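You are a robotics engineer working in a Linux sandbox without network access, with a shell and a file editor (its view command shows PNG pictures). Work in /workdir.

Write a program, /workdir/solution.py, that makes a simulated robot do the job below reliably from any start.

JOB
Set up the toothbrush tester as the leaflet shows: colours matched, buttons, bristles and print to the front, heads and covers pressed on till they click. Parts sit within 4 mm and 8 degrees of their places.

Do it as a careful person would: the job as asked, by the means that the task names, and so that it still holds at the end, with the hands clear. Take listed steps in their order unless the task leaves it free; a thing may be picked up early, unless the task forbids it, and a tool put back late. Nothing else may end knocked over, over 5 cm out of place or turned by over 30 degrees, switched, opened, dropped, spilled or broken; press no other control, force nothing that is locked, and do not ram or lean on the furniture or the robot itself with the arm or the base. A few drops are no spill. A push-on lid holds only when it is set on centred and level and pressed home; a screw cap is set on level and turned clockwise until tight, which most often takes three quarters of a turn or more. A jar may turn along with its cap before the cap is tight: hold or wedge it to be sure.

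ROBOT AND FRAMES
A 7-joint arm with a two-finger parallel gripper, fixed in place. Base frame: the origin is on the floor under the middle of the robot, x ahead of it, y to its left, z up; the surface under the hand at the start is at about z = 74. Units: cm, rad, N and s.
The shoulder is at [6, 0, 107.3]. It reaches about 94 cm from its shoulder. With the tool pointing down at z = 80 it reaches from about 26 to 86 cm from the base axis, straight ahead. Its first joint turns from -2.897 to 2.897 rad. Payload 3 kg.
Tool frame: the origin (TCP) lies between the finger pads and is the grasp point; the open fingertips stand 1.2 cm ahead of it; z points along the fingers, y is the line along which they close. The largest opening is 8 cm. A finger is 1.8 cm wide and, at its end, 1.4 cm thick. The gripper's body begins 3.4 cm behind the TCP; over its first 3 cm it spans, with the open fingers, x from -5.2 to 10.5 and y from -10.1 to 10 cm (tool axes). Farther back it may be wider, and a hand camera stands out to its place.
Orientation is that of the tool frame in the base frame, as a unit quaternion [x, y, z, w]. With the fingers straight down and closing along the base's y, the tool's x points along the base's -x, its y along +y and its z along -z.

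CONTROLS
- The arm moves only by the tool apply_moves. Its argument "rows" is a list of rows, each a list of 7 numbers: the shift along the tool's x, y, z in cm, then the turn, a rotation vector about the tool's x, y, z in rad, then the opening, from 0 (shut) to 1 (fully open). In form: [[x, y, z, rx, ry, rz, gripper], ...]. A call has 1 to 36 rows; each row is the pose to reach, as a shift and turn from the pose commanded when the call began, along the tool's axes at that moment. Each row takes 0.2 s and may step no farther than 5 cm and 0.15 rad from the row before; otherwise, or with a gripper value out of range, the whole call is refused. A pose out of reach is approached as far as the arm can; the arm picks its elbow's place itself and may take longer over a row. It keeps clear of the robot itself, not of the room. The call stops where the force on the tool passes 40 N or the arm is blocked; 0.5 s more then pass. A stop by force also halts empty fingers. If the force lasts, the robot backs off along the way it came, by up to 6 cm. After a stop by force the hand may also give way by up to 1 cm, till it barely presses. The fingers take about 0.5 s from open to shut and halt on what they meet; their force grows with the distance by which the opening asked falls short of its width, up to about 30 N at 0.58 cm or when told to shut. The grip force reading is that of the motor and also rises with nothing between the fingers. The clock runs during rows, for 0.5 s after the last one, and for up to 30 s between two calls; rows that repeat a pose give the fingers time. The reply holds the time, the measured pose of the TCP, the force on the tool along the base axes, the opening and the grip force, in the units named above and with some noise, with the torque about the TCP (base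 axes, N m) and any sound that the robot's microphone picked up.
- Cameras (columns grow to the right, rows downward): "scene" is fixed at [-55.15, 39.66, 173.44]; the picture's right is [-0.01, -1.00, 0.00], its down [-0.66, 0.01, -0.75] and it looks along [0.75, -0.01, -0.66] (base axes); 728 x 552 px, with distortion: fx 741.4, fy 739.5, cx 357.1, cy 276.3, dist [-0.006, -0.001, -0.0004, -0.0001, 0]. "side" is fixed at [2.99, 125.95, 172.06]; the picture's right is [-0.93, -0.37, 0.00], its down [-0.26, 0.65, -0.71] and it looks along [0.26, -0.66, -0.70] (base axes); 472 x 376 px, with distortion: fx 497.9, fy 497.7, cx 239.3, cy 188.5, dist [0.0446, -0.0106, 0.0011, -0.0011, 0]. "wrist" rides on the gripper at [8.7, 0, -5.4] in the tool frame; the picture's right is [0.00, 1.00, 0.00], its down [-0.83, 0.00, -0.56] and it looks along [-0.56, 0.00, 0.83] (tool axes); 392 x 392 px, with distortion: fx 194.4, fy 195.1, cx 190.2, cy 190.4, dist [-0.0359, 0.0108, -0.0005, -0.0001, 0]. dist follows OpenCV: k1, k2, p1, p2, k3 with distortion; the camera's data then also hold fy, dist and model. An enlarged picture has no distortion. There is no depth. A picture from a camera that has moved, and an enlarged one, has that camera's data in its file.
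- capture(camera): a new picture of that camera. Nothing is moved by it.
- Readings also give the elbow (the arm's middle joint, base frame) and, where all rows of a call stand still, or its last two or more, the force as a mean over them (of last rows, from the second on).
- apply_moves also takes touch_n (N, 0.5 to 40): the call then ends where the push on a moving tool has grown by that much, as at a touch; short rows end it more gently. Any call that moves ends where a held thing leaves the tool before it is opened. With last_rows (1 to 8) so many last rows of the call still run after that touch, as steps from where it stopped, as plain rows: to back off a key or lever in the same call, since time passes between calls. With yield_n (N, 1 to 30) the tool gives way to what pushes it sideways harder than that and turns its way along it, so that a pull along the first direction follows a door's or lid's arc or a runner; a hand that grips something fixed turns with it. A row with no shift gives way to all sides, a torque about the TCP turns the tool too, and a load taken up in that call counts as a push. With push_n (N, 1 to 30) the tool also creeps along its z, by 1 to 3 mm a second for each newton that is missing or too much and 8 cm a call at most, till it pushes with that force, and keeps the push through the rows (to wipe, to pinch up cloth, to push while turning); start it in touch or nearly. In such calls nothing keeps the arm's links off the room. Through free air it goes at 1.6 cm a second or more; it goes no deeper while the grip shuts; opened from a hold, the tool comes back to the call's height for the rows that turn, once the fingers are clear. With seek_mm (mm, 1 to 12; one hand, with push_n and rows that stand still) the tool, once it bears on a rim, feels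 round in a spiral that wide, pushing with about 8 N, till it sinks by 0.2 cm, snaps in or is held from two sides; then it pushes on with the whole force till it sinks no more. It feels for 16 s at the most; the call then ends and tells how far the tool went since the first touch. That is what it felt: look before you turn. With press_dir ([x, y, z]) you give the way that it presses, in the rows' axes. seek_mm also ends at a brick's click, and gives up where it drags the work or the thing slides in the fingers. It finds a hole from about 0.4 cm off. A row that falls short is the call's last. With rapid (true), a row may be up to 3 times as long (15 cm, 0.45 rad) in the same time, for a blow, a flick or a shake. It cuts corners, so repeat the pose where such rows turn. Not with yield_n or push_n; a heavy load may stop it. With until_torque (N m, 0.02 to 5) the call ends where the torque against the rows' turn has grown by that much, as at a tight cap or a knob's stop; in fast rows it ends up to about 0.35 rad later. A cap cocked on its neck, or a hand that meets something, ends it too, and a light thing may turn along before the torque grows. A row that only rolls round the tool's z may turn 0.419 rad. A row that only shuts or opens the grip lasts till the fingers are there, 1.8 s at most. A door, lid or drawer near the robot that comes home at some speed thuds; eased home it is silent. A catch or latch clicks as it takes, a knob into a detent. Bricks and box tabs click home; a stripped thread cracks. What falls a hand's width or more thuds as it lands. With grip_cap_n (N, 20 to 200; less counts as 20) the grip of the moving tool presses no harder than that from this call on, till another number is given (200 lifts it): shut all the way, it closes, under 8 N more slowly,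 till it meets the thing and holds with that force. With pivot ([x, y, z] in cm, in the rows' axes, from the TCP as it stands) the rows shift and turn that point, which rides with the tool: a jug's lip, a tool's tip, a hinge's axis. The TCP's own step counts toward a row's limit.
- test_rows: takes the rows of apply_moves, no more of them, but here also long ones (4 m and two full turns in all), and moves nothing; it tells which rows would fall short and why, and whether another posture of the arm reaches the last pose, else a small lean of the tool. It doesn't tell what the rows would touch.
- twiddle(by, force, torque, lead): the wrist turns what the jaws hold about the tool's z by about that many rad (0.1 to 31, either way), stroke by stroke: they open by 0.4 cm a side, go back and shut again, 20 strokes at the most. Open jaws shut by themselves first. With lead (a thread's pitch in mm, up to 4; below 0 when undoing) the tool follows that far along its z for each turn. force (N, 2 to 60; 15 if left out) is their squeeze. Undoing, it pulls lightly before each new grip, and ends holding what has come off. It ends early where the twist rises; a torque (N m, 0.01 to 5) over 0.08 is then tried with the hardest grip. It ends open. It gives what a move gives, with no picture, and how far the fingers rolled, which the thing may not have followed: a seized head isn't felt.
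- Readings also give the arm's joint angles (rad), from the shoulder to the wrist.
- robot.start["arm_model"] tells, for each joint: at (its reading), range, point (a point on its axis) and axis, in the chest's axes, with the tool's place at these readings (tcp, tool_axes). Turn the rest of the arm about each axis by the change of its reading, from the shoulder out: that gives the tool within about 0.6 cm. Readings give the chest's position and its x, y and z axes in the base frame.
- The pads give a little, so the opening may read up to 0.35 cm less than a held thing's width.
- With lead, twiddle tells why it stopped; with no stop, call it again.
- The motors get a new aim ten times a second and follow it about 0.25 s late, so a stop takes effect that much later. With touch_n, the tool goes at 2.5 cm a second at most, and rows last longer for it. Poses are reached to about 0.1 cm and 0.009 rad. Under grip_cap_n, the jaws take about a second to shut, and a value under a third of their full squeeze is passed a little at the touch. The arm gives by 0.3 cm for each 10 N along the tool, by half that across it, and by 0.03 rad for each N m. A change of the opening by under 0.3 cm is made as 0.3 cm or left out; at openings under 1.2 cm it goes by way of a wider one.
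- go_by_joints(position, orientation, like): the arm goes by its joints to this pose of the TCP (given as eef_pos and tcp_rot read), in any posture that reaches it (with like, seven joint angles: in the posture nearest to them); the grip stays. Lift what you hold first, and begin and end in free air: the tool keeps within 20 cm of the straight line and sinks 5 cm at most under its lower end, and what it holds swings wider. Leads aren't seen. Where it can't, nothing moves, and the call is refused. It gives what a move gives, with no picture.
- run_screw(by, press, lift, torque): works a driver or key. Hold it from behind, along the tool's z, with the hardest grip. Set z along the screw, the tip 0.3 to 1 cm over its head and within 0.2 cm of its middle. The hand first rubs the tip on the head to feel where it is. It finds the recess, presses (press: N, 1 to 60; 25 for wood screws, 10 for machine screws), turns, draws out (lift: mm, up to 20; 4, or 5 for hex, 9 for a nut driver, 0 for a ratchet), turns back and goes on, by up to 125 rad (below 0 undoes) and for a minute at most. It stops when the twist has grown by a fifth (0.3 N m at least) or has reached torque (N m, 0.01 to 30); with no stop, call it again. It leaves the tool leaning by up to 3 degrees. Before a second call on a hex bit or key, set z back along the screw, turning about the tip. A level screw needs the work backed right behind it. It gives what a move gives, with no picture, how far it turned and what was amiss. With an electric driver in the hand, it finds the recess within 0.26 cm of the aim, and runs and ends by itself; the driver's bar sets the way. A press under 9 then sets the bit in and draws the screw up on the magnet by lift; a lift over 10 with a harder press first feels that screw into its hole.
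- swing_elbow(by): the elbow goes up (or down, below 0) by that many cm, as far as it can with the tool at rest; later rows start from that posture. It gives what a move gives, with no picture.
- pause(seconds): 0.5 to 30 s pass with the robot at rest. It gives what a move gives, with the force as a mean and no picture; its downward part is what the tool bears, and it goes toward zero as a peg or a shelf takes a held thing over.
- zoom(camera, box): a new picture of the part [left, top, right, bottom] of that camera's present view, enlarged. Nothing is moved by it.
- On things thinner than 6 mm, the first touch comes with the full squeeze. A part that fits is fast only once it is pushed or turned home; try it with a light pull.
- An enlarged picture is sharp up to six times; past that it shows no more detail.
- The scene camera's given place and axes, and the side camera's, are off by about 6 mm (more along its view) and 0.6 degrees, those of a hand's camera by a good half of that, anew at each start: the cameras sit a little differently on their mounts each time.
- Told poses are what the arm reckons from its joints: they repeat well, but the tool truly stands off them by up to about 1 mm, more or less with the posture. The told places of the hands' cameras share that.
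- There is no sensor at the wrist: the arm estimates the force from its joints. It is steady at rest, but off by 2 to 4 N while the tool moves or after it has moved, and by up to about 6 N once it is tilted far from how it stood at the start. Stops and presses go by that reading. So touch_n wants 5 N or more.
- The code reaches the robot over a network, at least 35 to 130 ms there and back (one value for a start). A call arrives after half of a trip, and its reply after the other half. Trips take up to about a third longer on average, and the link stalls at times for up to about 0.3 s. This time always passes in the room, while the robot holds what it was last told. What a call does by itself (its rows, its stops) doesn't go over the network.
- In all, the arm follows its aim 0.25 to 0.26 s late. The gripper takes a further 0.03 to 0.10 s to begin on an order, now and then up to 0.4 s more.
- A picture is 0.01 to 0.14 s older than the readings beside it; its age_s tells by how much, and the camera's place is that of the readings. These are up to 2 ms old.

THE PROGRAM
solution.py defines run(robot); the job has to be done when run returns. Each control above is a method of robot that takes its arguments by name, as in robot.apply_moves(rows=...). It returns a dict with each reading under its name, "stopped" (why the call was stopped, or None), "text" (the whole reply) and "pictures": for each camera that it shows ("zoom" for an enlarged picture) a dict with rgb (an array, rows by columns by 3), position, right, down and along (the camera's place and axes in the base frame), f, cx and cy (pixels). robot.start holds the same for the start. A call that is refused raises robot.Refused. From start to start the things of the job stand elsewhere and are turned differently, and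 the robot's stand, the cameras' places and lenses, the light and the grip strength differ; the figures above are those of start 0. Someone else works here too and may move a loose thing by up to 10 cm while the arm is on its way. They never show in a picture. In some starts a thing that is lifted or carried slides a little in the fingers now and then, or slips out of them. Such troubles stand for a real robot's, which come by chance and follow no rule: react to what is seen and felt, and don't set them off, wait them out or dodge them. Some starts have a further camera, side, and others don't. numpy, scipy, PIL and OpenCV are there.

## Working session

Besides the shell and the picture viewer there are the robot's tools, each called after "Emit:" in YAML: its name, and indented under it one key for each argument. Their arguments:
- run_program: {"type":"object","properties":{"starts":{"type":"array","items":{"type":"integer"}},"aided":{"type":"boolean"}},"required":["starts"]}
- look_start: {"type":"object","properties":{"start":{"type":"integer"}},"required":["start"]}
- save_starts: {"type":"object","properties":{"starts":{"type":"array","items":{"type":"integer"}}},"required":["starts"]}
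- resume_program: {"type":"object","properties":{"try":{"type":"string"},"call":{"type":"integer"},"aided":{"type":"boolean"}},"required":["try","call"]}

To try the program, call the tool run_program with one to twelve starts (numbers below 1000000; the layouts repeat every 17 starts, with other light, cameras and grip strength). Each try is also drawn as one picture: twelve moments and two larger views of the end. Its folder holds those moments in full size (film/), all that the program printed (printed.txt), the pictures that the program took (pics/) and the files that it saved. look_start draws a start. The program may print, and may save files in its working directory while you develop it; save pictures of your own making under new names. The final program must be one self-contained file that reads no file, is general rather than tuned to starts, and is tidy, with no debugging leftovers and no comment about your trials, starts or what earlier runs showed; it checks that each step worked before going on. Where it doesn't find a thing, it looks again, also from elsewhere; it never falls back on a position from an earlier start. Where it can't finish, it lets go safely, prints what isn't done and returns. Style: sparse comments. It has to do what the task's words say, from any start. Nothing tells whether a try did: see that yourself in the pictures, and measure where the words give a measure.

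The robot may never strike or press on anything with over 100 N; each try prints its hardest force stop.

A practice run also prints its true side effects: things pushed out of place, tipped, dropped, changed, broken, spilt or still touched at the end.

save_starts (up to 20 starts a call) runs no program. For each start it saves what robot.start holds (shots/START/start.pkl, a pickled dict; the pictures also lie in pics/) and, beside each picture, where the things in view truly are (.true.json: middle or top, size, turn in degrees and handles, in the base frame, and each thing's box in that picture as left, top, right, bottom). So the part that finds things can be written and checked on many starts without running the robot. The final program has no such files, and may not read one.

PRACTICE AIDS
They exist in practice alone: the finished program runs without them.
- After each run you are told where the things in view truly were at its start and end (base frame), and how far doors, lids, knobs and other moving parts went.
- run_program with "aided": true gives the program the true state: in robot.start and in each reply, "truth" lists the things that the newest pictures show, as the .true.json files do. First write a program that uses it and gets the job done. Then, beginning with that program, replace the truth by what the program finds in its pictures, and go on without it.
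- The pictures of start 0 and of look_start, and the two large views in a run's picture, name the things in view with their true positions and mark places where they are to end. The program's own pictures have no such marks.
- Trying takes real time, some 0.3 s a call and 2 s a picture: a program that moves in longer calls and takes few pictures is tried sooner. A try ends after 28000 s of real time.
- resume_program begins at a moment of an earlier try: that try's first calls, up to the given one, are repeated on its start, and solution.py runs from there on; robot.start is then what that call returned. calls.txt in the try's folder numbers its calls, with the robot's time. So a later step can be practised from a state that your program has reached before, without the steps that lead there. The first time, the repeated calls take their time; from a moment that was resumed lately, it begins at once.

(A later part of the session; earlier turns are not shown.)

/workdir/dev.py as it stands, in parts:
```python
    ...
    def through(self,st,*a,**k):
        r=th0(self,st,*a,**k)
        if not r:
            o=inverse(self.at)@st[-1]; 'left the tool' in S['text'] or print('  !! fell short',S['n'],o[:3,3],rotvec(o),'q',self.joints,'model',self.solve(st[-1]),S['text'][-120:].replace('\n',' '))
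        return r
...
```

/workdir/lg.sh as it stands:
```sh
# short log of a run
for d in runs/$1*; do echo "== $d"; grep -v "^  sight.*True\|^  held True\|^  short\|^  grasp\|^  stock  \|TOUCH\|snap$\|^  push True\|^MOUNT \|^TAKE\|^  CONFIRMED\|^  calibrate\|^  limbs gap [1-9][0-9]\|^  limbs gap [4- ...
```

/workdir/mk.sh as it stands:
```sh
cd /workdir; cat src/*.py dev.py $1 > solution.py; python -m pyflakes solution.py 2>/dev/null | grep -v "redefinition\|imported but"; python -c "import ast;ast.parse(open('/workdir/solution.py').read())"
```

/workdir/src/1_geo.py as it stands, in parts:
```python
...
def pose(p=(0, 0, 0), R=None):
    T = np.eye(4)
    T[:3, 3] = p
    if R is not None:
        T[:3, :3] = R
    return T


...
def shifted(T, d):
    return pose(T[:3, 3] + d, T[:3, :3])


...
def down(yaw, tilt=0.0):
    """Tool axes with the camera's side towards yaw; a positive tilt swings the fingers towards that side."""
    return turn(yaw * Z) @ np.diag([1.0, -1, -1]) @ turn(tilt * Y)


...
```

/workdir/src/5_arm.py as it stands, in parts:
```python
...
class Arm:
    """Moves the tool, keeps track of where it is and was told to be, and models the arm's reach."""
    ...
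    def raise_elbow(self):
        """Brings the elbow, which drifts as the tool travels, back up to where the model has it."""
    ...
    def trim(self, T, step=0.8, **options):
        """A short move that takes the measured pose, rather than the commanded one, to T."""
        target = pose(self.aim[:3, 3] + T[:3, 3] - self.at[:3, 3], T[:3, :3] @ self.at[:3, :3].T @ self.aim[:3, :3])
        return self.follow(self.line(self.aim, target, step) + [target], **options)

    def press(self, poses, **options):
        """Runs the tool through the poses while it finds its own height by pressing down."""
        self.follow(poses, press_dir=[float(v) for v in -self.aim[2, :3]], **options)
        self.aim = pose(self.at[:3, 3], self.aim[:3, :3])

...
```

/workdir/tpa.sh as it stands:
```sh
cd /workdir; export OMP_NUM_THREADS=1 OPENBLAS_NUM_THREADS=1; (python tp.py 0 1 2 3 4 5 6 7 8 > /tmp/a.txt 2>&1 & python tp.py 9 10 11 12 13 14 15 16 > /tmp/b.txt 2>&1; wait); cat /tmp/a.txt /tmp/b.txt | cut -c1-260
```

View /workdir/v/a.png

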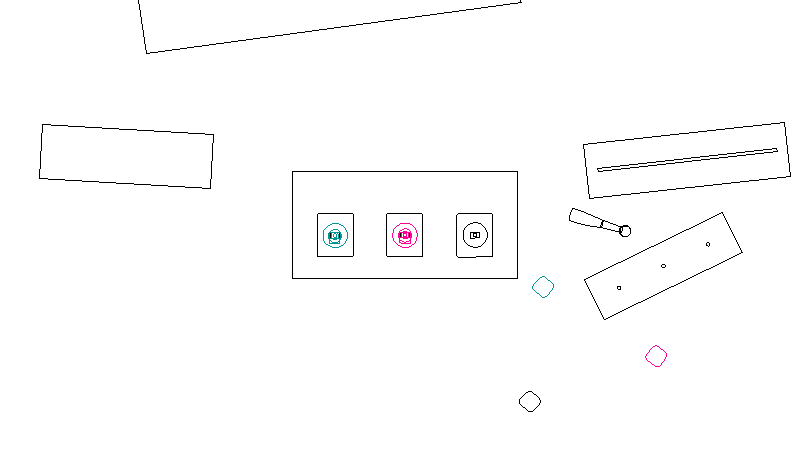

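```bash
cd /workdir; sh tpa.sh | cut -c1-150; sh mk.sh
```

```text
0 23s scar[9,0.00] DOWN[-27.   9.] RE[9,0.97] | the tester is set up
1 32s scar[9,0.00] DOWN[-39.  -6.] RE[9,0.97] | the tester is set up
2 23s wcra gap2.6 scar[9,0.00] DOWN[-24.   9.] RE[9,0.97] | the tester is set up
3 37s wcra gap2.6 scar[9,0.00] DOWN[-30. -12.] RE[9,0.97] | the tester is set up
4 21s scar[9,0.97] gap2.6 | the tester is set up
5 29s scar[9,0.00] gap3.9 DOWN[  6. -15.] RE[9,0.97] | the tester is set up
6 28s tcov gap4.0 scar[9,0.00] DOWN[ 39. -12.] RE[9,0.97] | the tester is set up
7 34s scar[9,0.00] DOWN[-39.  -6.] RE[9,0.97] | the tester is set up
8 58s DOWN[-21. -12.] DOWN[ 39. -12.] DOWN[-12. -12.] wcra t0.55 gap3.2 DOWN[-39. -12.] scar[9,0.97] | the tester is set up
9 24s tcov gap3.3 scar[9,0.00] DOWN[ 36. -12.] RE[9,0.97] | the tester is set up
10 21s FEWVIEWS tcov gap3.6 scar[9,0.97] | the tester is set up
11 28s bcov t0.50 gap2.9 scar[9,0.00] DOWN[ 24. -12.] RE[9,0.97] | the tester is set up
12 33s DRAGblack cover bcov gap3.7 scar[9,0.00] DOWN[-36.  12.] RE[9,0.97] | the tester is set up
13 32s scar[9,0.00!]s DOWN[-24. -12.] RE[9,0.97] | the tester is set up
14 30s phea gap4.0 scar[9,0.00] DOWN[-39.  -9.] RE[9,0.97] | the tester is set up
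15 29s wcra gap2.9 tcov gap3.9 DRAGpink cover scar[9,0.00] DOWN[  6. -15.] RE[9,0.97] | the tester is set up
16 35s DOWN[-21. -12.] scar[-9,0.00!] DOWN[-21. -12.] RE[-9,0.97] | the tester is set up
```

Emit:
run_program:
  starts: [238,239,240,241,242,243,244,245,246,247,248,249]
  aided: true

```text
start 238: the program ran to its end; ended at 660 s after 398 calls; force stops 0; side effects: none; picture: runs/025_start238/film.png
truly, at the start (base frame, cm): brush cradle middle [19.9, 72.7, 75.6], turned 100.0 degrees; teal toothbrush handle middle [16.9, 53.7, 82.0], turned -41.0 degrees; brush cradle middle [27.2, 28.5, 75.6], turned -135.0 degrees; pink toothbrush handle middle [21.6, 49.6, 82.0], turned -41.0 degrees; brush cradle middle [14.1, 39.4, 75.6], turned -120.0 degrees; black toothbrush handle middle [12.2, 57.8, 82.0], turned -41.0 degrees; back card middle [68.6, 30.7, 81.4], turned -39.0 degrees; teal brush head middle [58.0, 12.2, 78.7], turned -44.0 degrees; teal head cover middle [49.8, 9.8, 75.0], turned 73.0 degrees; pink brush head middle [50.0, 19.8, 78.7], turned -44.0 degrees; pink head cover middle [62.7, 8.4, 75.0], turned -60.0 degrees; black brush head middle [54.0, 16.0, 78.7], turned -44.0 degrees; black head cover middle [36.6, 16.0, 75.0], turned -72.0 degrees; tester plinth middle [39.9, 40.0, 75.5], turned -45.0 degrees; handle holder middle [16.9, 53.7, 75.7], turned -41.0 degrees
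truly, at the end (base frame, cm): brush cradle middle [39.1, 39.1, 77.9], turned -45.0 degrees; teal toothbrush handle middle [33.5, 44.6, 85.9], turned -45.0 degrees; brush cradle middle [33.5, 44.6, 77.9], turned -45.0 degrees; pink toothbrush handle middle [39.1, 39.1, 85.9], turned -45.0 degrees; brush cradle middle [44.6, 33.6, 77.9], turned 135.0 degrees; black toothbrush handle middle [44.7, 33.6, 85.9], turned -44.0 degrees; back card middle [43.4, 43.4, 82.2], turned -45.0 degrees; teal brush head middle [33.4, 44.6, 95.0], turned -45.0 degrees; teal head cover middle [33.3, 44.4, 97.6], turned 44.0 degrees; pink brush head middle [39.0, 39.0, 95.0], turned -46.0 degrees; pink head cover middle [38.9, 38.9, 97.6], turned 44.0 degrees; black brush head middle [44.6, 33.6, 95.0], turned -45.0 degrees; black head cover middle [44.5, 33.4, 97.6], turned -45.0 degrees; tester plinth middle [39.9, 40.0, 75.5], turned -45.0 degrees; leaflet middle [67.7, 61.5, 87.3], turned -37.0 degrees; poster holder middle [68.6, 30.7, 75.3], turned -39.0 degrees

start 239: the program ran to its end; ended at 920 s after 513 calls; force stops 0; side effects: none; picture: runs/025_start239/film.png
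truly, at the start (base frame, cm): brush cradle middle [26.0, 39.2, 75.6], turned 178.0 degrees; teal toothbrush handle middle [25.7, 72.6, 82.0], turned -65.0 degrees; brush cradle middle [32.7, 31.5, 75.6], turned -11.0 degrees; pink toothbrush handle middle [28.3, 67.0, 82.0], turned -65.0 degrees; brush cradle middle [5.8, 75.8, 75.6], turned 61.0 degrees; black toothbrush handle middle [23.0, 78.2, 82.0], turned -65.0 degrees; back card middle [64.8, 40.4, 81.4], turned -42.0 degrees; teal brush head middle [55.1, 22.0, 78.7], turned -56.0 degrees; teal head cover middle [47.9, 19.5, 75.0], turned -46.0 degrees; pink brush head middle [49.0, 31.2, 78.7], turned -56.0 degrees; pink head cover middle [45.7, 14.4, 75.0], turned -27.0 degrees; black brush head middle [52.1, 26.6, 78.7], turned -56.0 degrees; black head cover middle [41.2, 22.1, 75.0], turned -47.0 degrees; head holder middle [52.1, 26.7, 75.3], turned -56.0 degrees; tester plinth middle [40.0, 47.0, 75.5], turned -45.0 degrees; poster holder middle [64.8, 40.4, 75.3], turned -42.0 degrees
truly, at the end (base frame, cm): brush cradle middle [33.6, 51.7, 77.9], turned 135.0 degrees; teal toothbrush handle middle [33.7, 51.7, 85.9], turned -45.0 degrees; brush cradle middle [39.1, 46.2, 77.9], turned -45.0 degrees; pink toothbrush handle middle [39.1, 46.3, 85.9], turned -45.0 degrees; brush cradle middle [44.7, 40.7, 77.9], turned 135.0 degrees; black toothbrush handle middle [44.7, 40.7, 85.9], turned -45.0 degrees; back card middle [43.4, 50.4, 82.2], turned -45.0 degrees; teal brush head middle [33.6, 51.6, 95.0], turned -45.0 degrees; teal head cover middle [33.4, 51.5, 97.6], turned -45.0 degrees; pink brush head middle [39.0, 46.2, 95.0], turned -45.0 degrees; pink head cover middle [38.9, 46.1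, 97.6], turned 45.0 degrees; black brush head middle [44.6, 40.6, 95.0], turned -46.0 degrees; black head cover middle [44.5, 40.5, 97.6], turned -136.0 degrees; tester plinth middle [40.0, 47.0, 75.5], turned -45.0 degrees; leaflet middle [62.0, 71.1, 87.3], turned -55.0 degrees; poster holder middle [64.8, 40.4, 75.3], turned -42.0 degrees

start 240: the program ran to its end; ended at 648 s after 403 calls; force stops 0; side effects: none; picture: runs/025_start240/film.png
truly, at the start (base frame, cm): brush cradle middle [30.2, 21.1, 75.6], turned -73.0 degrees; teal toothbrush handle middle [16.1, 48.9, 82.0], turned -43.0 degrees; brush cradle middle [15.3, 39.0, 75.6], turned -44.0 degrees; pink toothbrush handle middle [20.7, 44.7, 82.0], turned -43.0 degrees; brush cradle middle [30.7, 60.2, 75.6], turned 50.0 degrees; black toothbrush handle middle [11.6, 53.1, 82.0], turned -43.0 degrees; back card middle [71.0, 19.3, 81.4], turned -37.0 degrees; teal brush head middle [56.5, 4.6, 78.7], turned -48.0 degrees; teal head cover middle [45.7, 2.5, 75.0], turned -43.0 degrees; pink brush head middle [49.1, 12.7, 78.7], turned -48.0 degrees; pink head cover middle [56.7, 13.7, 75.0], turned -10.0 degrees; black brush head middle [52.8, 8.6, 78.7], turned -48.0 degrees; black head cover middle [38.4, 6.6, 75.0], turned -34.0 degrees; handle holder middle [16.1, 48.9, 75.7], turned -43.0 degrees; tester plinth middle [39.9, 32.9, 75.5], turned -45.0 degrees
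truly, at the end (base frame, cm): brush cradle middle [39.1, 32.1, 77.9], turned -45.0 degrees; teal toothbrush handle middle [33.6, 37.5, 85.9], turned -45.0 degrees; brush cradle middle [44.6, 26.5, 77.9], turned -45.0 degrees; pink toothbrush handle middle [39.1, 32.0, 85.9], turned -45.0 degrees; brush cradle middle [33.5, 37.6, 77.9], turned 135.0 degrees; black toothbrush handle middle [44.6, 26.5, 85.9], turned -45.0 degrees; back card middle [43.0, 36.0, 82.2], turned -45.0 degrees; teal brush head middle [33.5, 37.4, 95.0], turned -45.0 degrees; teal head cover middle [33.3, 37.3, 97.6], turned 45.0 degrees; pink brush head middle [39.0, 31.9, 95.0], turned -45.0 degrees; pink head cover middle [38.9, 31.8, 97.6], turned 45.0 degrees; black brush head middle [44.5, 26.4, 95.0], turned -45.0 degrees; black head cover middle [44.4, 26.3, 97.6], turned 136.0 degrees; tester plinth middle [39.9, 32.9, 75.5], turned -45.0 degrees; leaflet middle [54.5, 63.6, 87.3], turned -36.0 degrees; head holder middle [52.8, 8.7, 75.3], turned -48.0 degrees

start 241: the program ran to its end; ended at 677 s after 394 calls; force stops 0; side effects: none; picture: runs/025_start241/film.png
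truly, at the start (base frame, cm): brush cradle middle [21.1, 67.0, 75.6], turned -18.0 degrees; teal toothbrush handle middle [10.1, 61.7, 82.0], turned -31.0 degrees; brush cradle middle [12.5, 36.1, 75.6], turned 62.0 degrees; pink toothbrush handle middle [15.5, 58.5, 82.0], turned -31.0 degrees; brush cradle middle [41.9, 49.3, 75.6], turned 150.0 degrees; black toothbrush handle middle [4.8, 64.9, 82.0], turned -31.0 degrees; back card middle [58.1, 28.9, 81.4], turned -18.0 degrees; teal brush head middle [54.8, 13.8, 78.7], turned -46.0 degrees; teal head cover middle [40.8, 10.8, 75.0], turned 145.0 degrees; pink brush head middle [47.1, 21.7, 78.7], turned -46.0 degrees; pink head cover middle [44.5, 4.1, 75.0], turned -24.0 degrees; black brush head middle [50.9, 17.8, 78.7], turned -46.0 degrees; black head cover middle [40.0, 17.6, 75.0], turned -65.0 degrees; handle holder middle [10.1, 61.7, 75.7], turned -31.0 degrees; tester plinth middle [32.9, 40.0, 75.5], turned -45.0 degrees; leaflet middle [46.4, 67.3, 87.3], turned -46.0 degrees
truly, at the end (base frame, cm): brush cradle middle [32.1, 39.1, 77.9], turned 135.0 degrees; teal toothbrush handle middle [26.5, 44.7, 85.9], turned -45.0 degrees; brush cradle middle [37.6, 33.6, 77.9], turned 135.0 degrees; pink toothbrush handle middle [32.1, 39.2, 85.9], turned -45.0 degrees; brush cradle middle [26.5, 44.7, 77.9], turned 135.0 degrees; black toothbrush handle middle [37.6, 33.7, 85.9], turned -45.0 degrees; back card middle [36.2, 43.3, 82.2], turned -45.0 degrees; teal brush head middle [26.4, 44.6, 95.0], turned -45.0 degrees; teal head cover middle [26.3, 44.5, 97.6], turned 135.0 degrees; pink brush head middle [32.0, 39.1, 95.0], turned -45.0 degrees; pink head cover middle [31.9, 38.9, 97.6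], turned -45.0 degrees; black brush head middle [37.5, 33.6, 95.0], turned -45.0 degrees; black head cover middle [37.4, 33.5, 97.6], turned -45.0 degrees; tester plinth middle [32.9, 40.0, 75.5], turned -45.0 degrees; leaflet middle [46.4, 67.3, 87.3], turned -46.0 degrees; poster holder middle [58.1, 28.9, 75.3], turned -18.0 degrees

start 242: the program ran to its end; ended at 634 s after 394 calls; force stops 0; side effects: none; picture: runs/025_start242/film.png
truly, at the start (base frame, cm): brush cradle middle [3.3, 56.3, 75.6], turned -7.0 degrees; teal toothbrush handle middle [12.4, 60.8, 82.0], turned -55.0 degrees; brush cradle middle [30.3, 30.6, 75.6], turned -149.0 degrees; pink toothbrush handle middle [15.9, 55.7, 82.0], turned -55.0 degrees; brush cradle middle [0.5, 76.6, 75.6], turned 164.0 degrees; black toothbrush handle middle [8.8, 65.9, 82.0], turned -55.0 degrees; back card middle [68.6, 27.4, 81.4], turned -52.0 degrees; teal brush head middle [57.1, 18.0, 78.7], turned -37.0 degrees; teal head cover middle [32.3, 19.3, 75.0], turned -42.0 degrees; pink brush head middle [48.3, 24.7, 78.7], turned -37.0 degrees; pink head cover middle [48.1, 14.4, 75.0], turned -139.0 degrees; black brush head middle [52.7, 21.4, 78.7], turned -37.0 degrees; black head cover middle [36.7, 16.6, 75.0], turned -13.0 degrees; head holder middle [52.8, 21.4, 75.3], turned -37.0 degrees; tester plinth middle [36.4, 43.5, 75.5], turned -45.0 degrees; poster holder middle [68.6, 27.4, 75.3], turned -52.0 degrees
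truly, at the end (base frame, cm): brush cradle middle [35.6, 42.7, 77.9], turned -45.0 degrees; teal toothbrush handle middle [30.1, 48.2, 85.9], turned -45.0 degrees; brush cradle middle [30.1, 48.2, 77.9], turned 135.0 degrees; pink toothbrush handle middle [35.6, 42.7, 85.9], turned -45.0 degrees; brush cradle middle [41.1, 37.2, 77.9], turned -45.0 degrees; black toothbrush handle middle [41.1, 37.2, 85.9], turned -45.0 degrees; back card middle [39.9, 46.9, 82.2], turned -45.0 degrees; teal brush head middle [30.0, 48.2, 95.0], turned -45.0 degrees; teal head cover middle [29.8, 48.0, 97.6], turned 135.0 degrees; pink brush head middle [35.5, 42.6, 95.0], turned -45.0 degrees; pink head cover middle [35.4, 42.5, 97.6], turned -135.0 degrees; black brush head middle [41.0, 37.1, 95.0], turned -45.0 degrees; black head cover middle [40.8, 37.0, 97.6], turned 45.0 degrees; tester plinth middle [36.4, 43.5, 75.5], turned -45.0 degrees; leaflet middle [66.3, 58.5, 87.3], turned -33.0 degrees; head holder middle [52.8, 21.4, 75.3], turned -37.0 degrees

start 243: the program ran to its end; ended at 703 s after 402 calls; force stops 0; side effects: none; picture: runs/025_start243/film.png
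truly, at the start (base frame, cm): brush cradle middle [28.5, 43.5, 75.6], turned 115.0 degrees; teal toothbrush handle middle [29.3, 68.3, 82.0], turned -58.0 degrees; brush cradle middle [54.3, 62.2, 75.6], turned 39.0 degrees; pink toothbrush handle middle [32.6, 63.0, 82.0], turned -58.0 degrees; brush cradle middle [23.2, 53.9, 75.6], turned 82.0 degrees; black toothbrush handle middle [26.0, 73.5, 82.0], turned -58.0 degrees; back card middle [77.5, 29.0, 81.4], turned -56.0 degrees; teal brush head middle [64.4, 19.3, 78.7], turned -58.0 degrees; teal head cover middle [49.8, 30.1, 75.0], turned -26.0 degrees; pink brush head middle [58.6, 28.6, 78.7], turned -58.0 degrees; pink head cover middle [59.7, 15.2, 75.0], turned -20.0 degrees; black brush head middle [61.5, 23.9, 78.7], turned -58.0 degrees; black head cover middle [49.0, 24.8, 75.0], turned -49.0 degrees; head holder middle [61.6, 24.0, 75.3], turned -58.0 degrees; tester plinth middle [47.0, 47.0, 75.5], turned -45.0 degrees; poster holder middle [77.5, 29.0, 75.3], turned -56.0 degrees
truly, at the end (base frame, cm): brush cradle middle [46.2, 46.2, 77.9], turned 135.0 degrees; teal toothbrush handle middle [40.7, 51.8, 85.9], turned -45.0 degrees; brush cradle middle [40.7, 51.8, 77.9], turned 135.0 degrees; pink toothbrush handle middle [46.2, 46.3, 85.9], turned -45.0 degrees; brush cradle middle [51.7, 40.7, 77.9], turned 135.0 degrees; black toothbrush handle middle [51.7, 40.7, 85.9], turned -45.0 degrees; back card middle [50.1, 50.1, 82.2], turned -45.0 degrees; teal brush head middle [40.6, 51.7, 95.0], turned -45.0 degrees; teal head cover middle [40.5, 51.6, 97.6], turned -45.0 degrees; pink brush head middle [46.1, 46.2, 95.0], turned -45.0 degrees; pink head cover middle [46.0, 46.0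, 97.6], turned -135.0 degrees; black brush head middle [51.6, 40.6, 95.0], turned -45.0 degrees; black head cover middle [51.5, 40.5, 97.6], turned -135.0 degrees; tester plinth middle [47.0, 47.0, 75.5], turned -45.0 degrees; leaflet middle [74.1, 66.4, 87.3], turned -54.0 degrees; handle holder middle [29.3, 68.3, 75.7], turned -58.0 degrees

start 244: the program ran to its end; ended at 662 s after 396 calls; force stops 0; side effects: none; picture: runs/025_start244/film.png
truly, at the start (base frame, cm): brush cradle middle [7.4, 61.0, 75.6], turned -22.0 degrees; teal toothbrush handle middle [23.4, 74.4, 82.0], turned -49.0 degrees; brush cradle middle [17.9, 44.2, 75.6], turned 169.0 degrees; pink toothbrush handle middle [27.5, 69.8, 82.0], turned -49.0 degrees; brush cradle middle [34.6, 30.2, 75.6], turned 159.0 degrees; black toothbrush handle middle [19.3, 79.1, 82.0], turned -49.0 degrees; back card middle [67.2, 30.0, 81.4], turned -39.0 degrees; teal brush head middle [62.2, 21.6, 78.7], turned -19.0 degrees; teal head cover middle [46.3, 31.1, 75.0], turned -75.0 degrees; pink brush head middle [51.8, 25.2, 78.7], turned -19.0 degrees; pink head cover middle [49.4, 17.3, 75.0], turned -140.0 degrees; black brush head middle [57.0, 23.4, 78.7], turned -19.0 degrees; black head cover middle [35.8, 23.4, 75.0], turned -20.0 degrees; tester plinth middle [40.0, 47.0, 75.5], turned -45.0 degrees; handle holder middle [23.4, 74.4, 75.7], turned -49.0 degrees; leaflet middle [55.6, 75.5, 87.3], turned -37.0 degrees
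truly, at the end (base frame, cm): brush cradle middle [44.6, 40.7, 77.9], turned -45.0 degrees; teal toothbrush handle middle [33.6, 51.7, 85.9], turned -45.0 degrees; brush cradle middle [39.1, 46.2, 77.9], turned 135.0 degrees; pink toothbrush handle middle [39.1, 46.3, 85.9], turned -45.0 degrees; brush cradle middle [33.6, 51.7, 77.9], turned 135.0 degrees; black toothbrush handle middle [44.5, 40.7, 85.9], turned -45.0 degrees; back card middle [43.4, 50.4, 82.2], turned -45.0 degrees; teal brush head middle [33.5, 51.6, 95.0], turned -44.0 degrees; teal head cover middle [33.4, 51.5, 97.6], turned -135.0 degrees; pink brush head middle [39.0, 46.2, 95.0], turned -45.0 degrees; pink head cover middle [38.9, 46.0, 97.6], turned -135.0 degrees; black brush head middle [44.5, 40.6, 95.0], turned -45.0 degrees; black head cover middle [44.3, 40.5, 97.6], turned 45.0 degrees; tester plinth middle [40.0, 47.0, 75.5], turned -45.0 degrees; leaflet middle [55.6, 75.5, 87.3], turned -37.0 degrees; handle holder middle [23.4, 74.4, 75.7], turned -49.0 degrees

start 245: the program ran to its end; ended at 683 s after 411 calls; force stops 0; side effects: none; picture: runs/025_start245/film.png
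truly, at the start (base frame, cm): brush cradle middle [20.8, 55.2, 75.6], turned -33.0 degrees; teal toothbrush handle middle [27.6, 74.1, 82.0], turned -48.0 degrees; brush cradle middle [42.8, 61.6, 75.6], turned -116.0 degrees; pink toothbrush handle middle [31.7, 69.5, 82.0], turned -48.0 degrees; brush cradle middle [26.4, 35.1, 75.6], turned -98.0 degrees; black toothbrush handle middle [23.5, 78.7, 82.0], turned -48.0 degrees; back card middle [69.7, 32.0, 81.4], turned -26.0 degrees; teal brush head middle [59.4, 23.3, 78.7], turned -49.0 degrees; teal head cover middle [42.0, 19.6, 75.0], turned -16.0 degrees; pink brush head middle [52.2, 31.6, 78.7], turned -49.0 degrees; pink head cover middle [66.4, 18.5, 75.0], turned -57.0 degrees; black brush head middle [55.8, 27.5, 78.7], turned -49.0 degrees; black head cover middle [45.4, 27.1, 75.0], turned -65.0 degrees; tester plinth middle [39.9, 47.0, 75.5], turned -45.0 degrees
truly, at the end (base frame, cm): brush cradle middle [44.6, 40.7, 77.9], turned -45.0 degrees; teal toothbrush handle middle [33.6, 51.7, 85.9], turned -45.0 degrees; brush cradle middle [33.6, 51.7, 77.9], turned -45.0 degrees; pink toothbrush handle middle [39.1, 46.3, 85.9], turned -45.0 degrees; brush cradle middle [39.1, 46.2, 77.9], turned -45.0 degrees; black toothbrush handle middle [44.6, 40.7, 85.9], turned -45.0 degrees; back card middle [43.0, 50.1, 82.2], turned -45.0 degrees; teal brush head middle [33.5, 51.6, 95.0], turned -45.0 degrees; teal head cover middle [33.4, 51.5, 97.6], turned 135.0 degrees; pink brush head middle [39.0, 46.2, 95.0], turned -45.0 degrees; pink head cover middle [38.9, 46.1, 97.6], turned -45.0 degrees; black brush head middle [44.5, 40.7, 95.0], turned -45.0 degrees; black head cover middle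 [44.4, 40.5, 97.6], turned -135.0 degrees; tester plinth middle [39.9, 47.0, 75.5], turned -45.0 degrees; leaflet middle [58.0, 74.7, 87.3], turned -32.0 degrees; handle holder middle [27.6, 74.1, 75.7], turned -48.0 degrees

start 246: the program ran to its end; ended at 836 s after 467 calls; force stops 0; side effects: none; picture: runs/025_start246/film.png
truly, at the start (base frame, cm): brush cradle middle [28.8, 40.4, 75.6], turned -111.0 degrees; teal toothbrush handle middle [22.8, 66.7, 82.0], turned -24.0 degrees; brush cradle middle [7.1, 66.7, 75.6], turned 52.0 degrees; pink toothbrush handle middle [28.5, 64.2, 82.0], turned -24.0 degrees; brush cradle middle [33.3, 83.9, 75.6], turned -123.0 degrees; black toothbrush handle middle [17.1, 69.2, 82.0], turned -24.0 degrees; back card middle [67.2, 30.0, 81.4], turned -63.0 degrees; teal brush head middle [57.5, 22.8, 78.7], turned -37.0 degrees; teal head cover middle [40.6, 19.5, 75.0], turned -27.0 degrees; pink brush head middle [48.7, 29.5, 78.7], turned -37.0 degrees; pink head cover middle [46.5, 12.7, 75.0], turned -163.0 degrees; black brush head middle [53.1, 26.1, 78.7], turned -37.0 degrees; black head cover middle [43.9, 24.6, 75.0], turned -67.0 degrees; tester plinth middle [40.0, 47.0, 75.5], turned -45.0 degrees; head holder middle [53.1, 26.2, 75.3], turned -37.0 degrees; handle holder middle [22.8, 66.7, 75.7], turned -24.0 degrees
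truly, at the end (base frame, cm): brush cradle middle [33.6, 51.7, 77.9], turned -45.0 degrees; teal toothbrush handle middle [33.7, 51.7, 85.9], turned -45.0 degrees; brush cradle middle [44.6, 40.7, 77.9], turned -45.0 degrees; pink toothbrush handle middle [39.1, 46.2, 85.9], turned -45.0 degrees; brush cradle middle [39.1, 46.2, 77.9], turned -45.0 degrees; black toothbrush handle middle [44.6, 40.6, 85.9], turned -45.0 degrees; back card middle [43.3, 50.5, 82.2], turned -45.0 degrees; teal brush head middle [33.6, 51.6, 95.0], turned -45.0 degrees; teal head cover middle [33.5, 51.5, 97.6], turned -135.0 degrees; pink brush head middle [39.1, 46.2, 95.0], turned -45.0 degrees; pink head cover middle [38.9, 46.0, 97.6], turned -135.0 degrees; black brush head middle [44.6, 40.6, 95.0], turned -44.0 degrees; black head cover middle [44.4, 40.4, 97.6], turned -44.0 degrees; tester plinth middle [40.0, 47.0, 75.5], turned -45.0 degrees; leaflet middle [60.5, 70.5, 87.3], turned -41.0 degrees; handle holder middle [22.8, 66.7, 75.7], turned -24.0 degrees

start 247: the program ran to its end; ended at 1561 s after 863 calls; force stops 0; side effects: none; picture: runs/025_start247/film.png
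truly, at the start (base frame, cm): brush cradle middle [58.2, 2.1, 75.6], turned -127.0 degrees; teal toothbrush handle middle [52.7, -15.4, 82.0], turned -119.0 degrees; brush cradle middle [36.6, -14.7, 75.6], turned 108.0 degrees; pink toothbrush handle middle [49.7, -20.9, 82.0], turned -119.0 degrees; brush cradle middle [64.8, -29.3, 75.6], turned 52.0 degrees; black toothbrush handle middle [55.7, -10.0, 82.0], turned -119.0 degrees; back card middle [31.5, -63.3, 81.4], turned -137.0 degrees; teal brush head middle [15.5, -61.4, 78.7], turned -126.0 degrees; teal head cover middle [18.0, -36.9, 75.0], turned -104.0 degrees; pink brush head middle [22.0, -52.5, 78.7], turned -126.0 degrees; pink head cover middle [15.4, -47.5, 75.0], turned 25.0 degrees; black brush head middle [18.7, -57.0, 78.7], turned -126.0 degrees; black head cover middle [18.6, -28.4, 75.0], turned -13.0 degrees; head holder middle [18.8, -57.1, 75.3], turned -126.0 degrees; poster holder middle [31.5, -63.3, 75.3], turned -137.0 degrees; tester plinth middle [36.4, -36.4, 75.5], turned -135.0 degrees
truly, at the end (base frame, cm): brush cradle middle [41.1, -30.1, 77.9], turned -135.0 degrees; teal toothbrush handle middle [41.1, -30.1, 85.9], turned -135.0 degrees; brush cradle middle [30.1, -41.1, 77.9], turned 45.0 degrees; pink toothbrush handle middle [35.6, -35.6, 85.9], turned -135.0 degrees; brush cradle middle [35.6, -35.6, 77.9], turned 45.0 degrees; black toothbrush handle middle [30.1, -41.2, 85.9], turned -135.0 degrees; back card middle [-3.2, -59.5, 74.1], turned -150.0 degrees; teal brush head middle [41.0, -30.0, 95.0], turned -135.0 degrees; teal head cover middle [40.9, -29.9, 97.6], turned -135.0 degrees; pink brush head middle [35.6, -35.5, 95.0], turned -135.0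 degrees; pink head cover middle [35.4, -35.4, 97.6], turned 46.0 degrees; black brush head middle [30.0, -41.1, 95.0], turned -135.0 degrees; black head cover middle [29.8, -40.9, 97.6], turned -135.0 degrees; head holder middle [18.9, -57.0, 75.3], turned -126.0 degrees

start 248: the program ran to its end; ended at 605 s after 382 calls; force stops 0; side effects: none; picture: runs/025_start248/film.png
truly, at the start (base frame, cm): brush cradle middle [11.2, 62.0, 75.6], turned -68.0 degrees; teal toothbrush handle middle [17.4, 72.3, 82.0], turned -39.0 degrees; brush cradle middle [-3.7, 70.5, 75.6], turned 47.0 degrees; pink toothbrush handle middle [22.3, 68.4, 82.0], turned -39.0 degrees; brush cradle middle [20.1, 47.1, 75.6], turned 154.0 degrees; black toothbrush handle middle [12.6, 76.2, 82.0], turned -39.0 degrees; back card middle [61.7, 38.8, 81.4], turned -45.0 degrees; teal brush head middle [57.1, 27.9, 78.7], turned -42.0 degrees; teal head cover middle [43.0, 31.5, 75.0], turned -55.0 degrees; pink brush head middle [49.0, 35.3, 78.7], turned -42.0 degrees; pink head cover middle [51.3, 18.6, 75.0], turned -13.0 degrees; black brush head middle [53.1, 31.6, 78.7], turned -42.0 degrees; black head cover middle [38.3, 28.4, 75.0], turned 107.0 degrees; tester plinth middle [36.4, 50.6, 75.5], turned -45.0 degrees; head holder middle [53.2, 31.7, 75.3], turned -42.0 degrees; handle holder middle [17.4, 72.3, 75.7], turned -39.0 degrees
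truly, at the end (base frame, cm): brush cradle middle [35.5, 49.8, 77.9], turned -45.0 degrees; teal toothbrush handle middle [30.0, 55.3, 85.9], turned -45.0 degrees; brush cradle middle [41.0, 44.2, 77.9], turned -45.0 degrees; pink toothbrush handle middle [35.5, 49.8, 85.9], turned -45.0 degrees; brush cradle middle [30.0, 55.3, 77.9], turned 135.0 degrees; black toothbrush handle middle [41.0, 44.3, 85.9], turned -45.0 degrees; back card middle [39.5, 53.6, 82.2], turned -45.0 degrees; teal brush head middle [29.9, 55.2, 95.0], turned -45.0 degrees; teal head cover middle [29.8, 55.1, 97.6], turned 135.0 degrees; pink brush head middle [35.5, 49.7, 95.0], turned -45.0 degrees; pink head cover middle [35.3, 49.6, 97.6], turned 45.0 degrees; black brush head middle [41.0, 44.2, 95.0], turned -45.0 degrees; black head cover middle [40.8, 44.1, 97.6], turned 135.0 degrees; tester plinth middle [36.4, 50.6, 75.5], turned -45.0 degrees; leaflet middle [53.1, 81.0, 87.3], turned -42.0 degrees; poster holder middle [61.7, 38.8, 75.3], turned -45.0 degrees

start 249: the program ran to its end; ended at 822 s after 474 calls; force stops 0; side effects: none; picture: runs/025_start249/film.png
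truly, at the start (base frame, cm): brush cradle middle [4.9, 63.4, 75.6], turned -144.0 degrees; teal toothbrush handle middle [28.7, 66.2, 82.0], turned -15.0 degrees; brush cradle middle [35.9, 25.1, 75.6], turned 38.0 degrees; pink toothbrush handle middle [34.7, 64.6, 82.0], turned -15.0 degrees; brush cradle middle [16.1, 58.5, 75.6], turned 137.0 degrees; black toothbrush handle middle [22.7, 67.7, 82.0], turned -15.0 degrees; back card middle [70.7, 28.4, 81.4], turned -41.0 degrees; teal brush head middle [64.4, 14.6, 78.7], turned -53.0 degrees; teal head cover middle [51.3, 12.9, 75.0], turned -109.0 degrees; pink brush head middle [57.8, 23.4, 78.7], turned -53.0 degrees; pink head cover middle [54.9, 6.8, 75.0], turned -59.0 degrees; black brush head middle [61.1, 19.0, 78.7], turned -53.0 degrees; black head cover middle [50.8, 26.8, 75.0], turned -77.0 degrees; head holder middle [61.2, 19.1, 75.3], turned -53.0 degrees; poster holder middle [70.7, 28.4, 75.3], turned -41.0 degrees
truly, at the end (base frame, cm): brush cradle middle [44.6, 33.6, 77.9], turned 135.0 degrees; teal toothbrush handle middle [33.6, 44.7, 85.9], turned -45.0 degrees; brush cradle middle [39.1, 39.2, 77.9], turned 135.0 degrees; pink toothbrush handle middle [39.1, 39.2, 85.9], turned -45.0 degrees; brush cradle middle [33.6, 44.7, 77.9], turned 135.0 degrees; black toothbrush handle middle [44.6, 33.7, 85.9], turned -45.0 degrees; back card middle [43.1, 43.1, 82.2], turned -45.0 degrees; teal brush head middle [33.5, 44.6, 95.0], turned -45.0 degrees; teal head cover middle [33.4, 44.5, 97.6], turned -135.0 degrees; pink brush head middle [39.0, 39.1, 95.0], turned -45.0 degrees; pink head cover middle [38.9, 39.0, 97.6], turned 46.0 degrees; black brush head middle [44.5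, 33.6, 95.0], turned -45.0 degrees; black head cover middle [44.4, 33.5, 97.6], turned -45.0 degrees; tester plinth middle [40.0, 40.0, 75.5], turned -45.0 degrees; leaflet middle [63.5, 64.2, 87.3], turned -33.0 degrees; handle holder middle [28.7, 66.2, 75.7], turned -15.0 degrees
```

```bash
cd /workdir; sh lg.sh 025 150 14; grep -n "" runs/025_start247/out.txt | sed -n '/TAKE card/,$p' | cut -c1-190 | head -40
```

```text
== runs/025_start238
  held False op 0.3 slip [0.05 0.02 0.02] [-0.    0.09 -0.1 ] err [-0.12  0.06 -0.05] yaw -0.0 tilt 0.1/0 share 0.88 v105
  held False op 0.3 slip [-0.02  0.01 -0.04] [0.01 0.01 0.08] err [0.03 0.01 0.07] yaw 0.2 tilt 0.4/0 share 0.88 v106
END calls 398 t 660.4 done 13
== runs/025_start239
   [329] {} uv [  7.9 -10.4  28.6] F [-1.8, -0.6, -0.4] op 0.0 in row 10: the held thing left the tool thud
the black cover slipped out
SURVEY call 329
   !! black head cover [38.0, 34.6, 76.4] -134.0 -> [39.2, 36.3, 74.9] 71.0 tilt 90 uv [ 7.1 -8.2  0.9]
  examined err [-0.01  0.11  0.12] yaw -24.3 tilt 91.6/90 up [ 0.01  1.   -0.03] uv [ 7.  -8.   1.1] share 0.86 v104
SET_DOWN black cover call 365 t 601.0
  examined err [-0.07  0.1   0.04] yaw -0.5 tilt 90.6/90 up [-0.03  1.   -0.01] uv [-24. -18.   1.] share 0.91 v110
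SET_DOWN black cover call 390 t 672.3
  examined err [-0.03  0.07  0.06] yaw -0.6 tilt 90.7/90 up [-0.02  1.   -0.01] uv [-24.  -17.9   1. ] share 0.96 v116
SET_DOWN black cover call 415 t 724.9
  held False op 0.29 slip [ 0.04  0.03 -0.05] [ 0.1   0.08 -0.17] err [-0.07  0.16  0.06] yaw -0.0 tilt 7.6/7 share 0.88 v137
END calls 513 t 919.8 done 13
== runs/025_start240
END calls 403 t 647.7 done 13
== runs/025_start241
  limbs gap 2.7 dev 0.4 q [ 1.37  0.85 -0.02  1.61  0.03  0.68 -3.07]
END calls 394 t 676.5 done 13
== runs/025_start242
END calls 394 t 634.2 done 13
== runs/025_start243
  stock cradle err [-0.65 -0.02  0.  ] yaw -88.6 tilt 0.0/0 share 1.00 v5
END calls 402 t 702.3 done 13
== runs/025_start244
END calls 396 t 661.9 done 13
== runs/025_start245
  stock pink cover err [-0.57  0.45  0.05] yaw 16.8 tilt 0.0/0 share 1.00 v5
   !! teal head cover [42.0, 19.6, 75.0] -16.0 -> [37.4, 21.8, 75.0] -38.0 tilt 0 uv [ 16.1 -19.6   1. ]
the fingers did not get round the teal cover
SURVEY call 254
  stock pink cover err [-0.54  0.43  0.05] yaw 16.7 tilt 0.0/0 share 1.00 v85
END calls 411 t 682.8 done 13
== runs/025_start246
  examined err [-0.01 -0.13  0.2 ] yaw 0.8 tilt 1.5/0 up [ 0.02 -0.01  1.  ] uv [-30.7  21.3   1.8] share 1.00 v20
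FREE cradle call 67 t 119.2
SET_DOWN teal handle call 73 t 160.6
SET_DOWN pink handle call 87 t 188.4
SET_DOWN black handle call 101 t 216.6
  examined err [ 0.01 -0.12  0.16] yaw 0.8 tilt 1.5/0 up [ 0.02 -0.01  1.  ] uv [-30.7  21.3   1.8] share 0.99 v28
  held False op 0.3 slip [ 0.03 -0.03  0.05] [0.09 0.   0.15] err [ 0.07 -0.07 -0.05] yaw 0.2 tilt 7.6/7 share 0.89 v125
END calls 467 t 836.1 done 13
== runs/025_start247
  stock pink cover err [0.55 0.42 0.05] yaw 19.3 tilt 0.0/0 share 1.00 v5
   [54] {} uv [-11.8   2.5  15.5] F [0.7, 1.8, 1.1] op 0.0 in row 11: the held thing left the tool thud
the cradle slipped out
SURVEY call 54
  examined err [-0.   -0.03  0.03] yaw -0.0 tilt 1.7/0 up [0.03 0.01 1.  ] uv [-42.7 -11.8   1.7] share 1.00 v21
   [348] {} uv [ 22.6 -10.4   6.8] F [-0.9, -1.1, -0.6] op 0.0 in row 17: the held thing left the tool 
the pink cover slipped out
SURVEY call 348
  examined err [-0.02  0.02  0.15] yaw -1.7 tilt 90.2/90 up [ 0.  1. -0.] uv [22.4 -3.   1.1] share 0.98 v105
  limbs gap -0.0 dev 2.3 q [-1.52  0.55  0.27  2.34  0.99  0.03 -1.59]
SET_DOWN pink cover call 388 t 639.4
   [391] {'touch_n': 9} uv [ 39.2 -18.4   3.9] F [0.7, 1.1, -2.6] op 0.0 in row 10: the held thing left the tool 
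the pink cover slipped out
SURVEY call 392
== runs/025_start248
END calls 382 t 605.1 done 13
== runs/025_start249
  limbs gap 3.2 dev 0.2 q [ 0.51  0.55 -0.02  2.22  1.18  0.54  0.76]
   [333] {} uv [17.2 -8.7 22.9] F [-2.2, -1.5, 0.7] op 0.0 in row 29: the held thing left the tool thud
the black cover slipped out
SURVEY call 333
   !! black head cover [37.0, 20.8, 75.8] -11.0 -> [38.1, 18.0, 74.9] -7.0 tilt 90 uv [ 14.2 -16.8   0.8]
  examined err [-0.02 -0.02  0.12] yaw -27.3 tilt 89.6/90 up [0.02 1.   0.01] uv [ 14.1 -16.8   1. ] share 0.74 v103
SET_DOWN black cover call 367 t 603.2
END calls 474 t 821.6 done 13
228:TAKE card call 577 t 1030.9
229:  examined err [0.01 0.01 0.02] yaw -0.4 tilt 0.3/0 up [0. 0. 1.] uv [22.4 15.5  7.5] share 0.99 v152
230:  sight card True err [-0.16 -0.16  0.02] yaw -0.5 tilt 0.3/0 share 0.97 v153
231:  grasp [ 9.04  0.   12.95] yaw 0 lean 0.00 opening 0.3 share 0.99 v153
232:  held True op 0.3 slip [-0.17 -0.04 -0.07] [-0.07 -0.31  0.07] err [ 0.01 -0.1   0.13] yaw -0.5 tilt 0.1/0 share 1.00 v154
233:SET_DOWN card call 593 t 1061.8
234:  held True op 0.3 slip [-0.18 -0.05 -0.08] [-0.13 -0.33  0.06] err [-0.01 -0.07  0.22] yaw -0.0 tilt 0.1/0 share 0.97 v155
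235:   [599] {'touch_n': 7} uv [ 47.9 -20.4  13.1] F [1.2, 1.0, 0.2] op 0.3 in row 16: TOUCH 
236:REGRIP card call 599 t 1074.8
237:  held True op 0.3 slip [ 0.04 -0.05  0.07] [-0.04 -0.01 -0.13] err [-0.07 -0.06 -0.09] yaw 0.0 tilt 0.0/0 share 0.98 v156
238:MOUNT_CARD card call 604 t 1083.3
239:   [605] {} uv [ 47.7 -20.4  27.6] F [1.7, 3.6, -1.4] op 0.0 in row 4: the held thing left the tool 
240:the card slipped out
241:SURVEY call 605
242:   !! back card [-6.5, -52.9, 81.1] -150.0 -> [-3.2, -59.5, 74.1] -150.0 tilt 90 uv [ 44.3 -11.7   0.2]
243:  stock card err [-0.46  0.57  0.06] yaw -180.0 tilt 90.0/90 share 1.00 v161
244:TAKE card call 626 t 1124.6
245:  examined err [-0.01  0.    0.13] yaw -0.4 tilt 90.4/90 up [-0.   -1.   -0.01] uv [ 44.3 -11.7   0.3] share 0.99 v164
246:FREE card call 635 t 1143.6
247:the card is hemmed in
248:SURVEY call 635
249:  stock card err [-0.42  0.68  0.06] yaw -180.0 tilt 90.0/90 share 1.00 v169
250:TAKE card call 655 t 1176.2
251:  examined err [0.02 0.   0.09] yaw -0.4 tilt 90.5/90 up [ 0.   -1.   -0.01] uv [ 44.3 -11.6   0.2] share 1.00 v172
252:FREE card call 664 t 1195.2
253:the card is hemmed in
254:SURVEY call 664
255:  stock card err [-0.42  0.68  0.06] yaw -180.0 tilt 90.0/90 share 1.00 v177
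256:TAKE card call 684 t 1229.4
257:  examined err [ 0.01 -0.    0.08] yaw -0.4 tilt 89.6/90 up [-0.    1.    0.01] uv [ 44.3 -11.6   0.2] share 1.00 v180
258:FREE card call 693 t 1248.8
259:the card is hemmed in
260:SURVEY call 693
261:  stock card err [-0.42  0.68  0.06] yaw -180.0 tilt 90.0/90 share 1.00 v185
262:TAKE card call 714 t 1284.1
263:  examined err [0.01 0.02 0.09] yaw -0.5 tilt 90.5/90 up [ 0.   -1.   -0.01] uv [ 44.3 -11.7   0.2] share 1.00 v188
264:FREE card call 723 t 1303.0
265:the card is hemmed in
266:SURVEY call 723
267:  stock card err [-0.42  0.68  0.06] yaw -180.0 tilt 90.0/90 share 1.00 v193
```

```bash
cd /workdir; ls runs/025_start247 runs/025_start247/film shots/9/pics; python - <<'EOF'
import cv2,numpy as np,glob
ims=[]
for n in (9,2,5,13):
    im=cv2.imread(glob.glob(f'shots/{n}/pics/*scene.png')[0]); ims.append(cv2.resize(im,(520,394),interpolation=cv2.INTER_AREA))
cv2.imwrite('v/a.png',np.vstack([np.hstack(ims[:2]),np.hstack(ims[2:])]))
EOF
```

```text
runs/025_start247:
calls.txt
film
film.png
log.pkl
out.txt
pics
printed.txt
q.pkl
solution.py

runs/025_start247/film:
00_0s.png
01_53s.png
02_94s.png
03_162s.png
04_229s.png
05_358s.png
06_502s.png
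07_747s.png
08_877s.png
09_1095s.png
10_1283s.png
11_1561s.png

shots/9/pics:
000_scene.json
000_scene.png
000_scene.true.json
000_side.json
000_side.png
000_side.true.json
000_wrist.json
000_wrist.png
000_wrist.true.json
```

View /workdir/v/a.png

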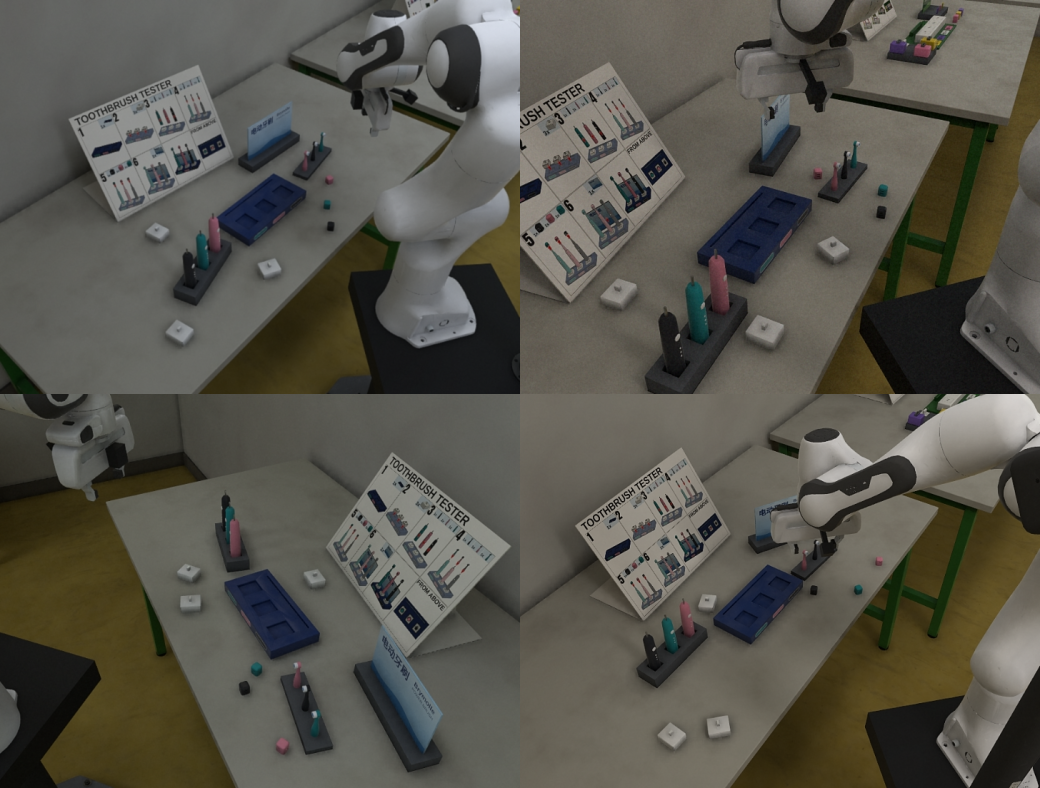

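```bash
cd /workdir; cat > x6.py <<'EOF'
def experiment(robot):
    st=dict(robot.start); print(list(st))
    arm=Arm(robot)
    def card():
        r=robot.capture(camera='wrist'); r=robot.capture(camera='scene') if not any(t['name']=='back card' for t in r['truth']) else r
        t=[t for t in r['truth'] if t['name']=='back card'][0]; print('card',t['centre'],t['yaw'],t['tilt']); return np.array(t['centre'])
    c=np.array([-3.2,-59.5,74.1]); yaw=np.arctan2(c[1],c[0]-6)+np.pi
    arm.width=8
    arm.through([shifted(arm.at,5*Z),pose(c+25*Z,down(yaw))]); arm.raise_elbow()
    for n,a,d in ((8,0.8,(0,0,0)),(5,-0.8,(0,0,0)),(8,0,(-3,3,0)),(8,0.5,(6,-6,0))):
        c=card()
        arm.through([pose(c+4*Z,down(yaw))]); arm.trim(pose(c+1.9*Z,down(yaw))); arm.trim(pose(c+1.2*Z,down(yaw)),0.15); print(arm.at[:3,3],arm.force)
        A=arm.aim; arm.press([pose(A[:3,3]+t*np.array(d),down(yaw+t*a)) for t in np.linspace(0,1,21)[1:]],push_n=n); print(n,np.degrees(a),d,arm.at[:3,3],arm.force)
        arm.through([pose(c+25*Z,down(yaw))])
    card()
EOF
sh mk.sh x6.py; sed -n 600,630p runs/025_start247/calls.txt | cut -c1-100 | tail -8
```

```text
623 1120.8 s zoom
624 1123.4 s apply_moves
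625 1124.6 s go_by_joints
626 1124.7 s zoom
627 1132.0 s apply_moves
628 1132.9 s go_by_joints
629 1134.8 s apply_moves
630 1134.9 s zoom
```

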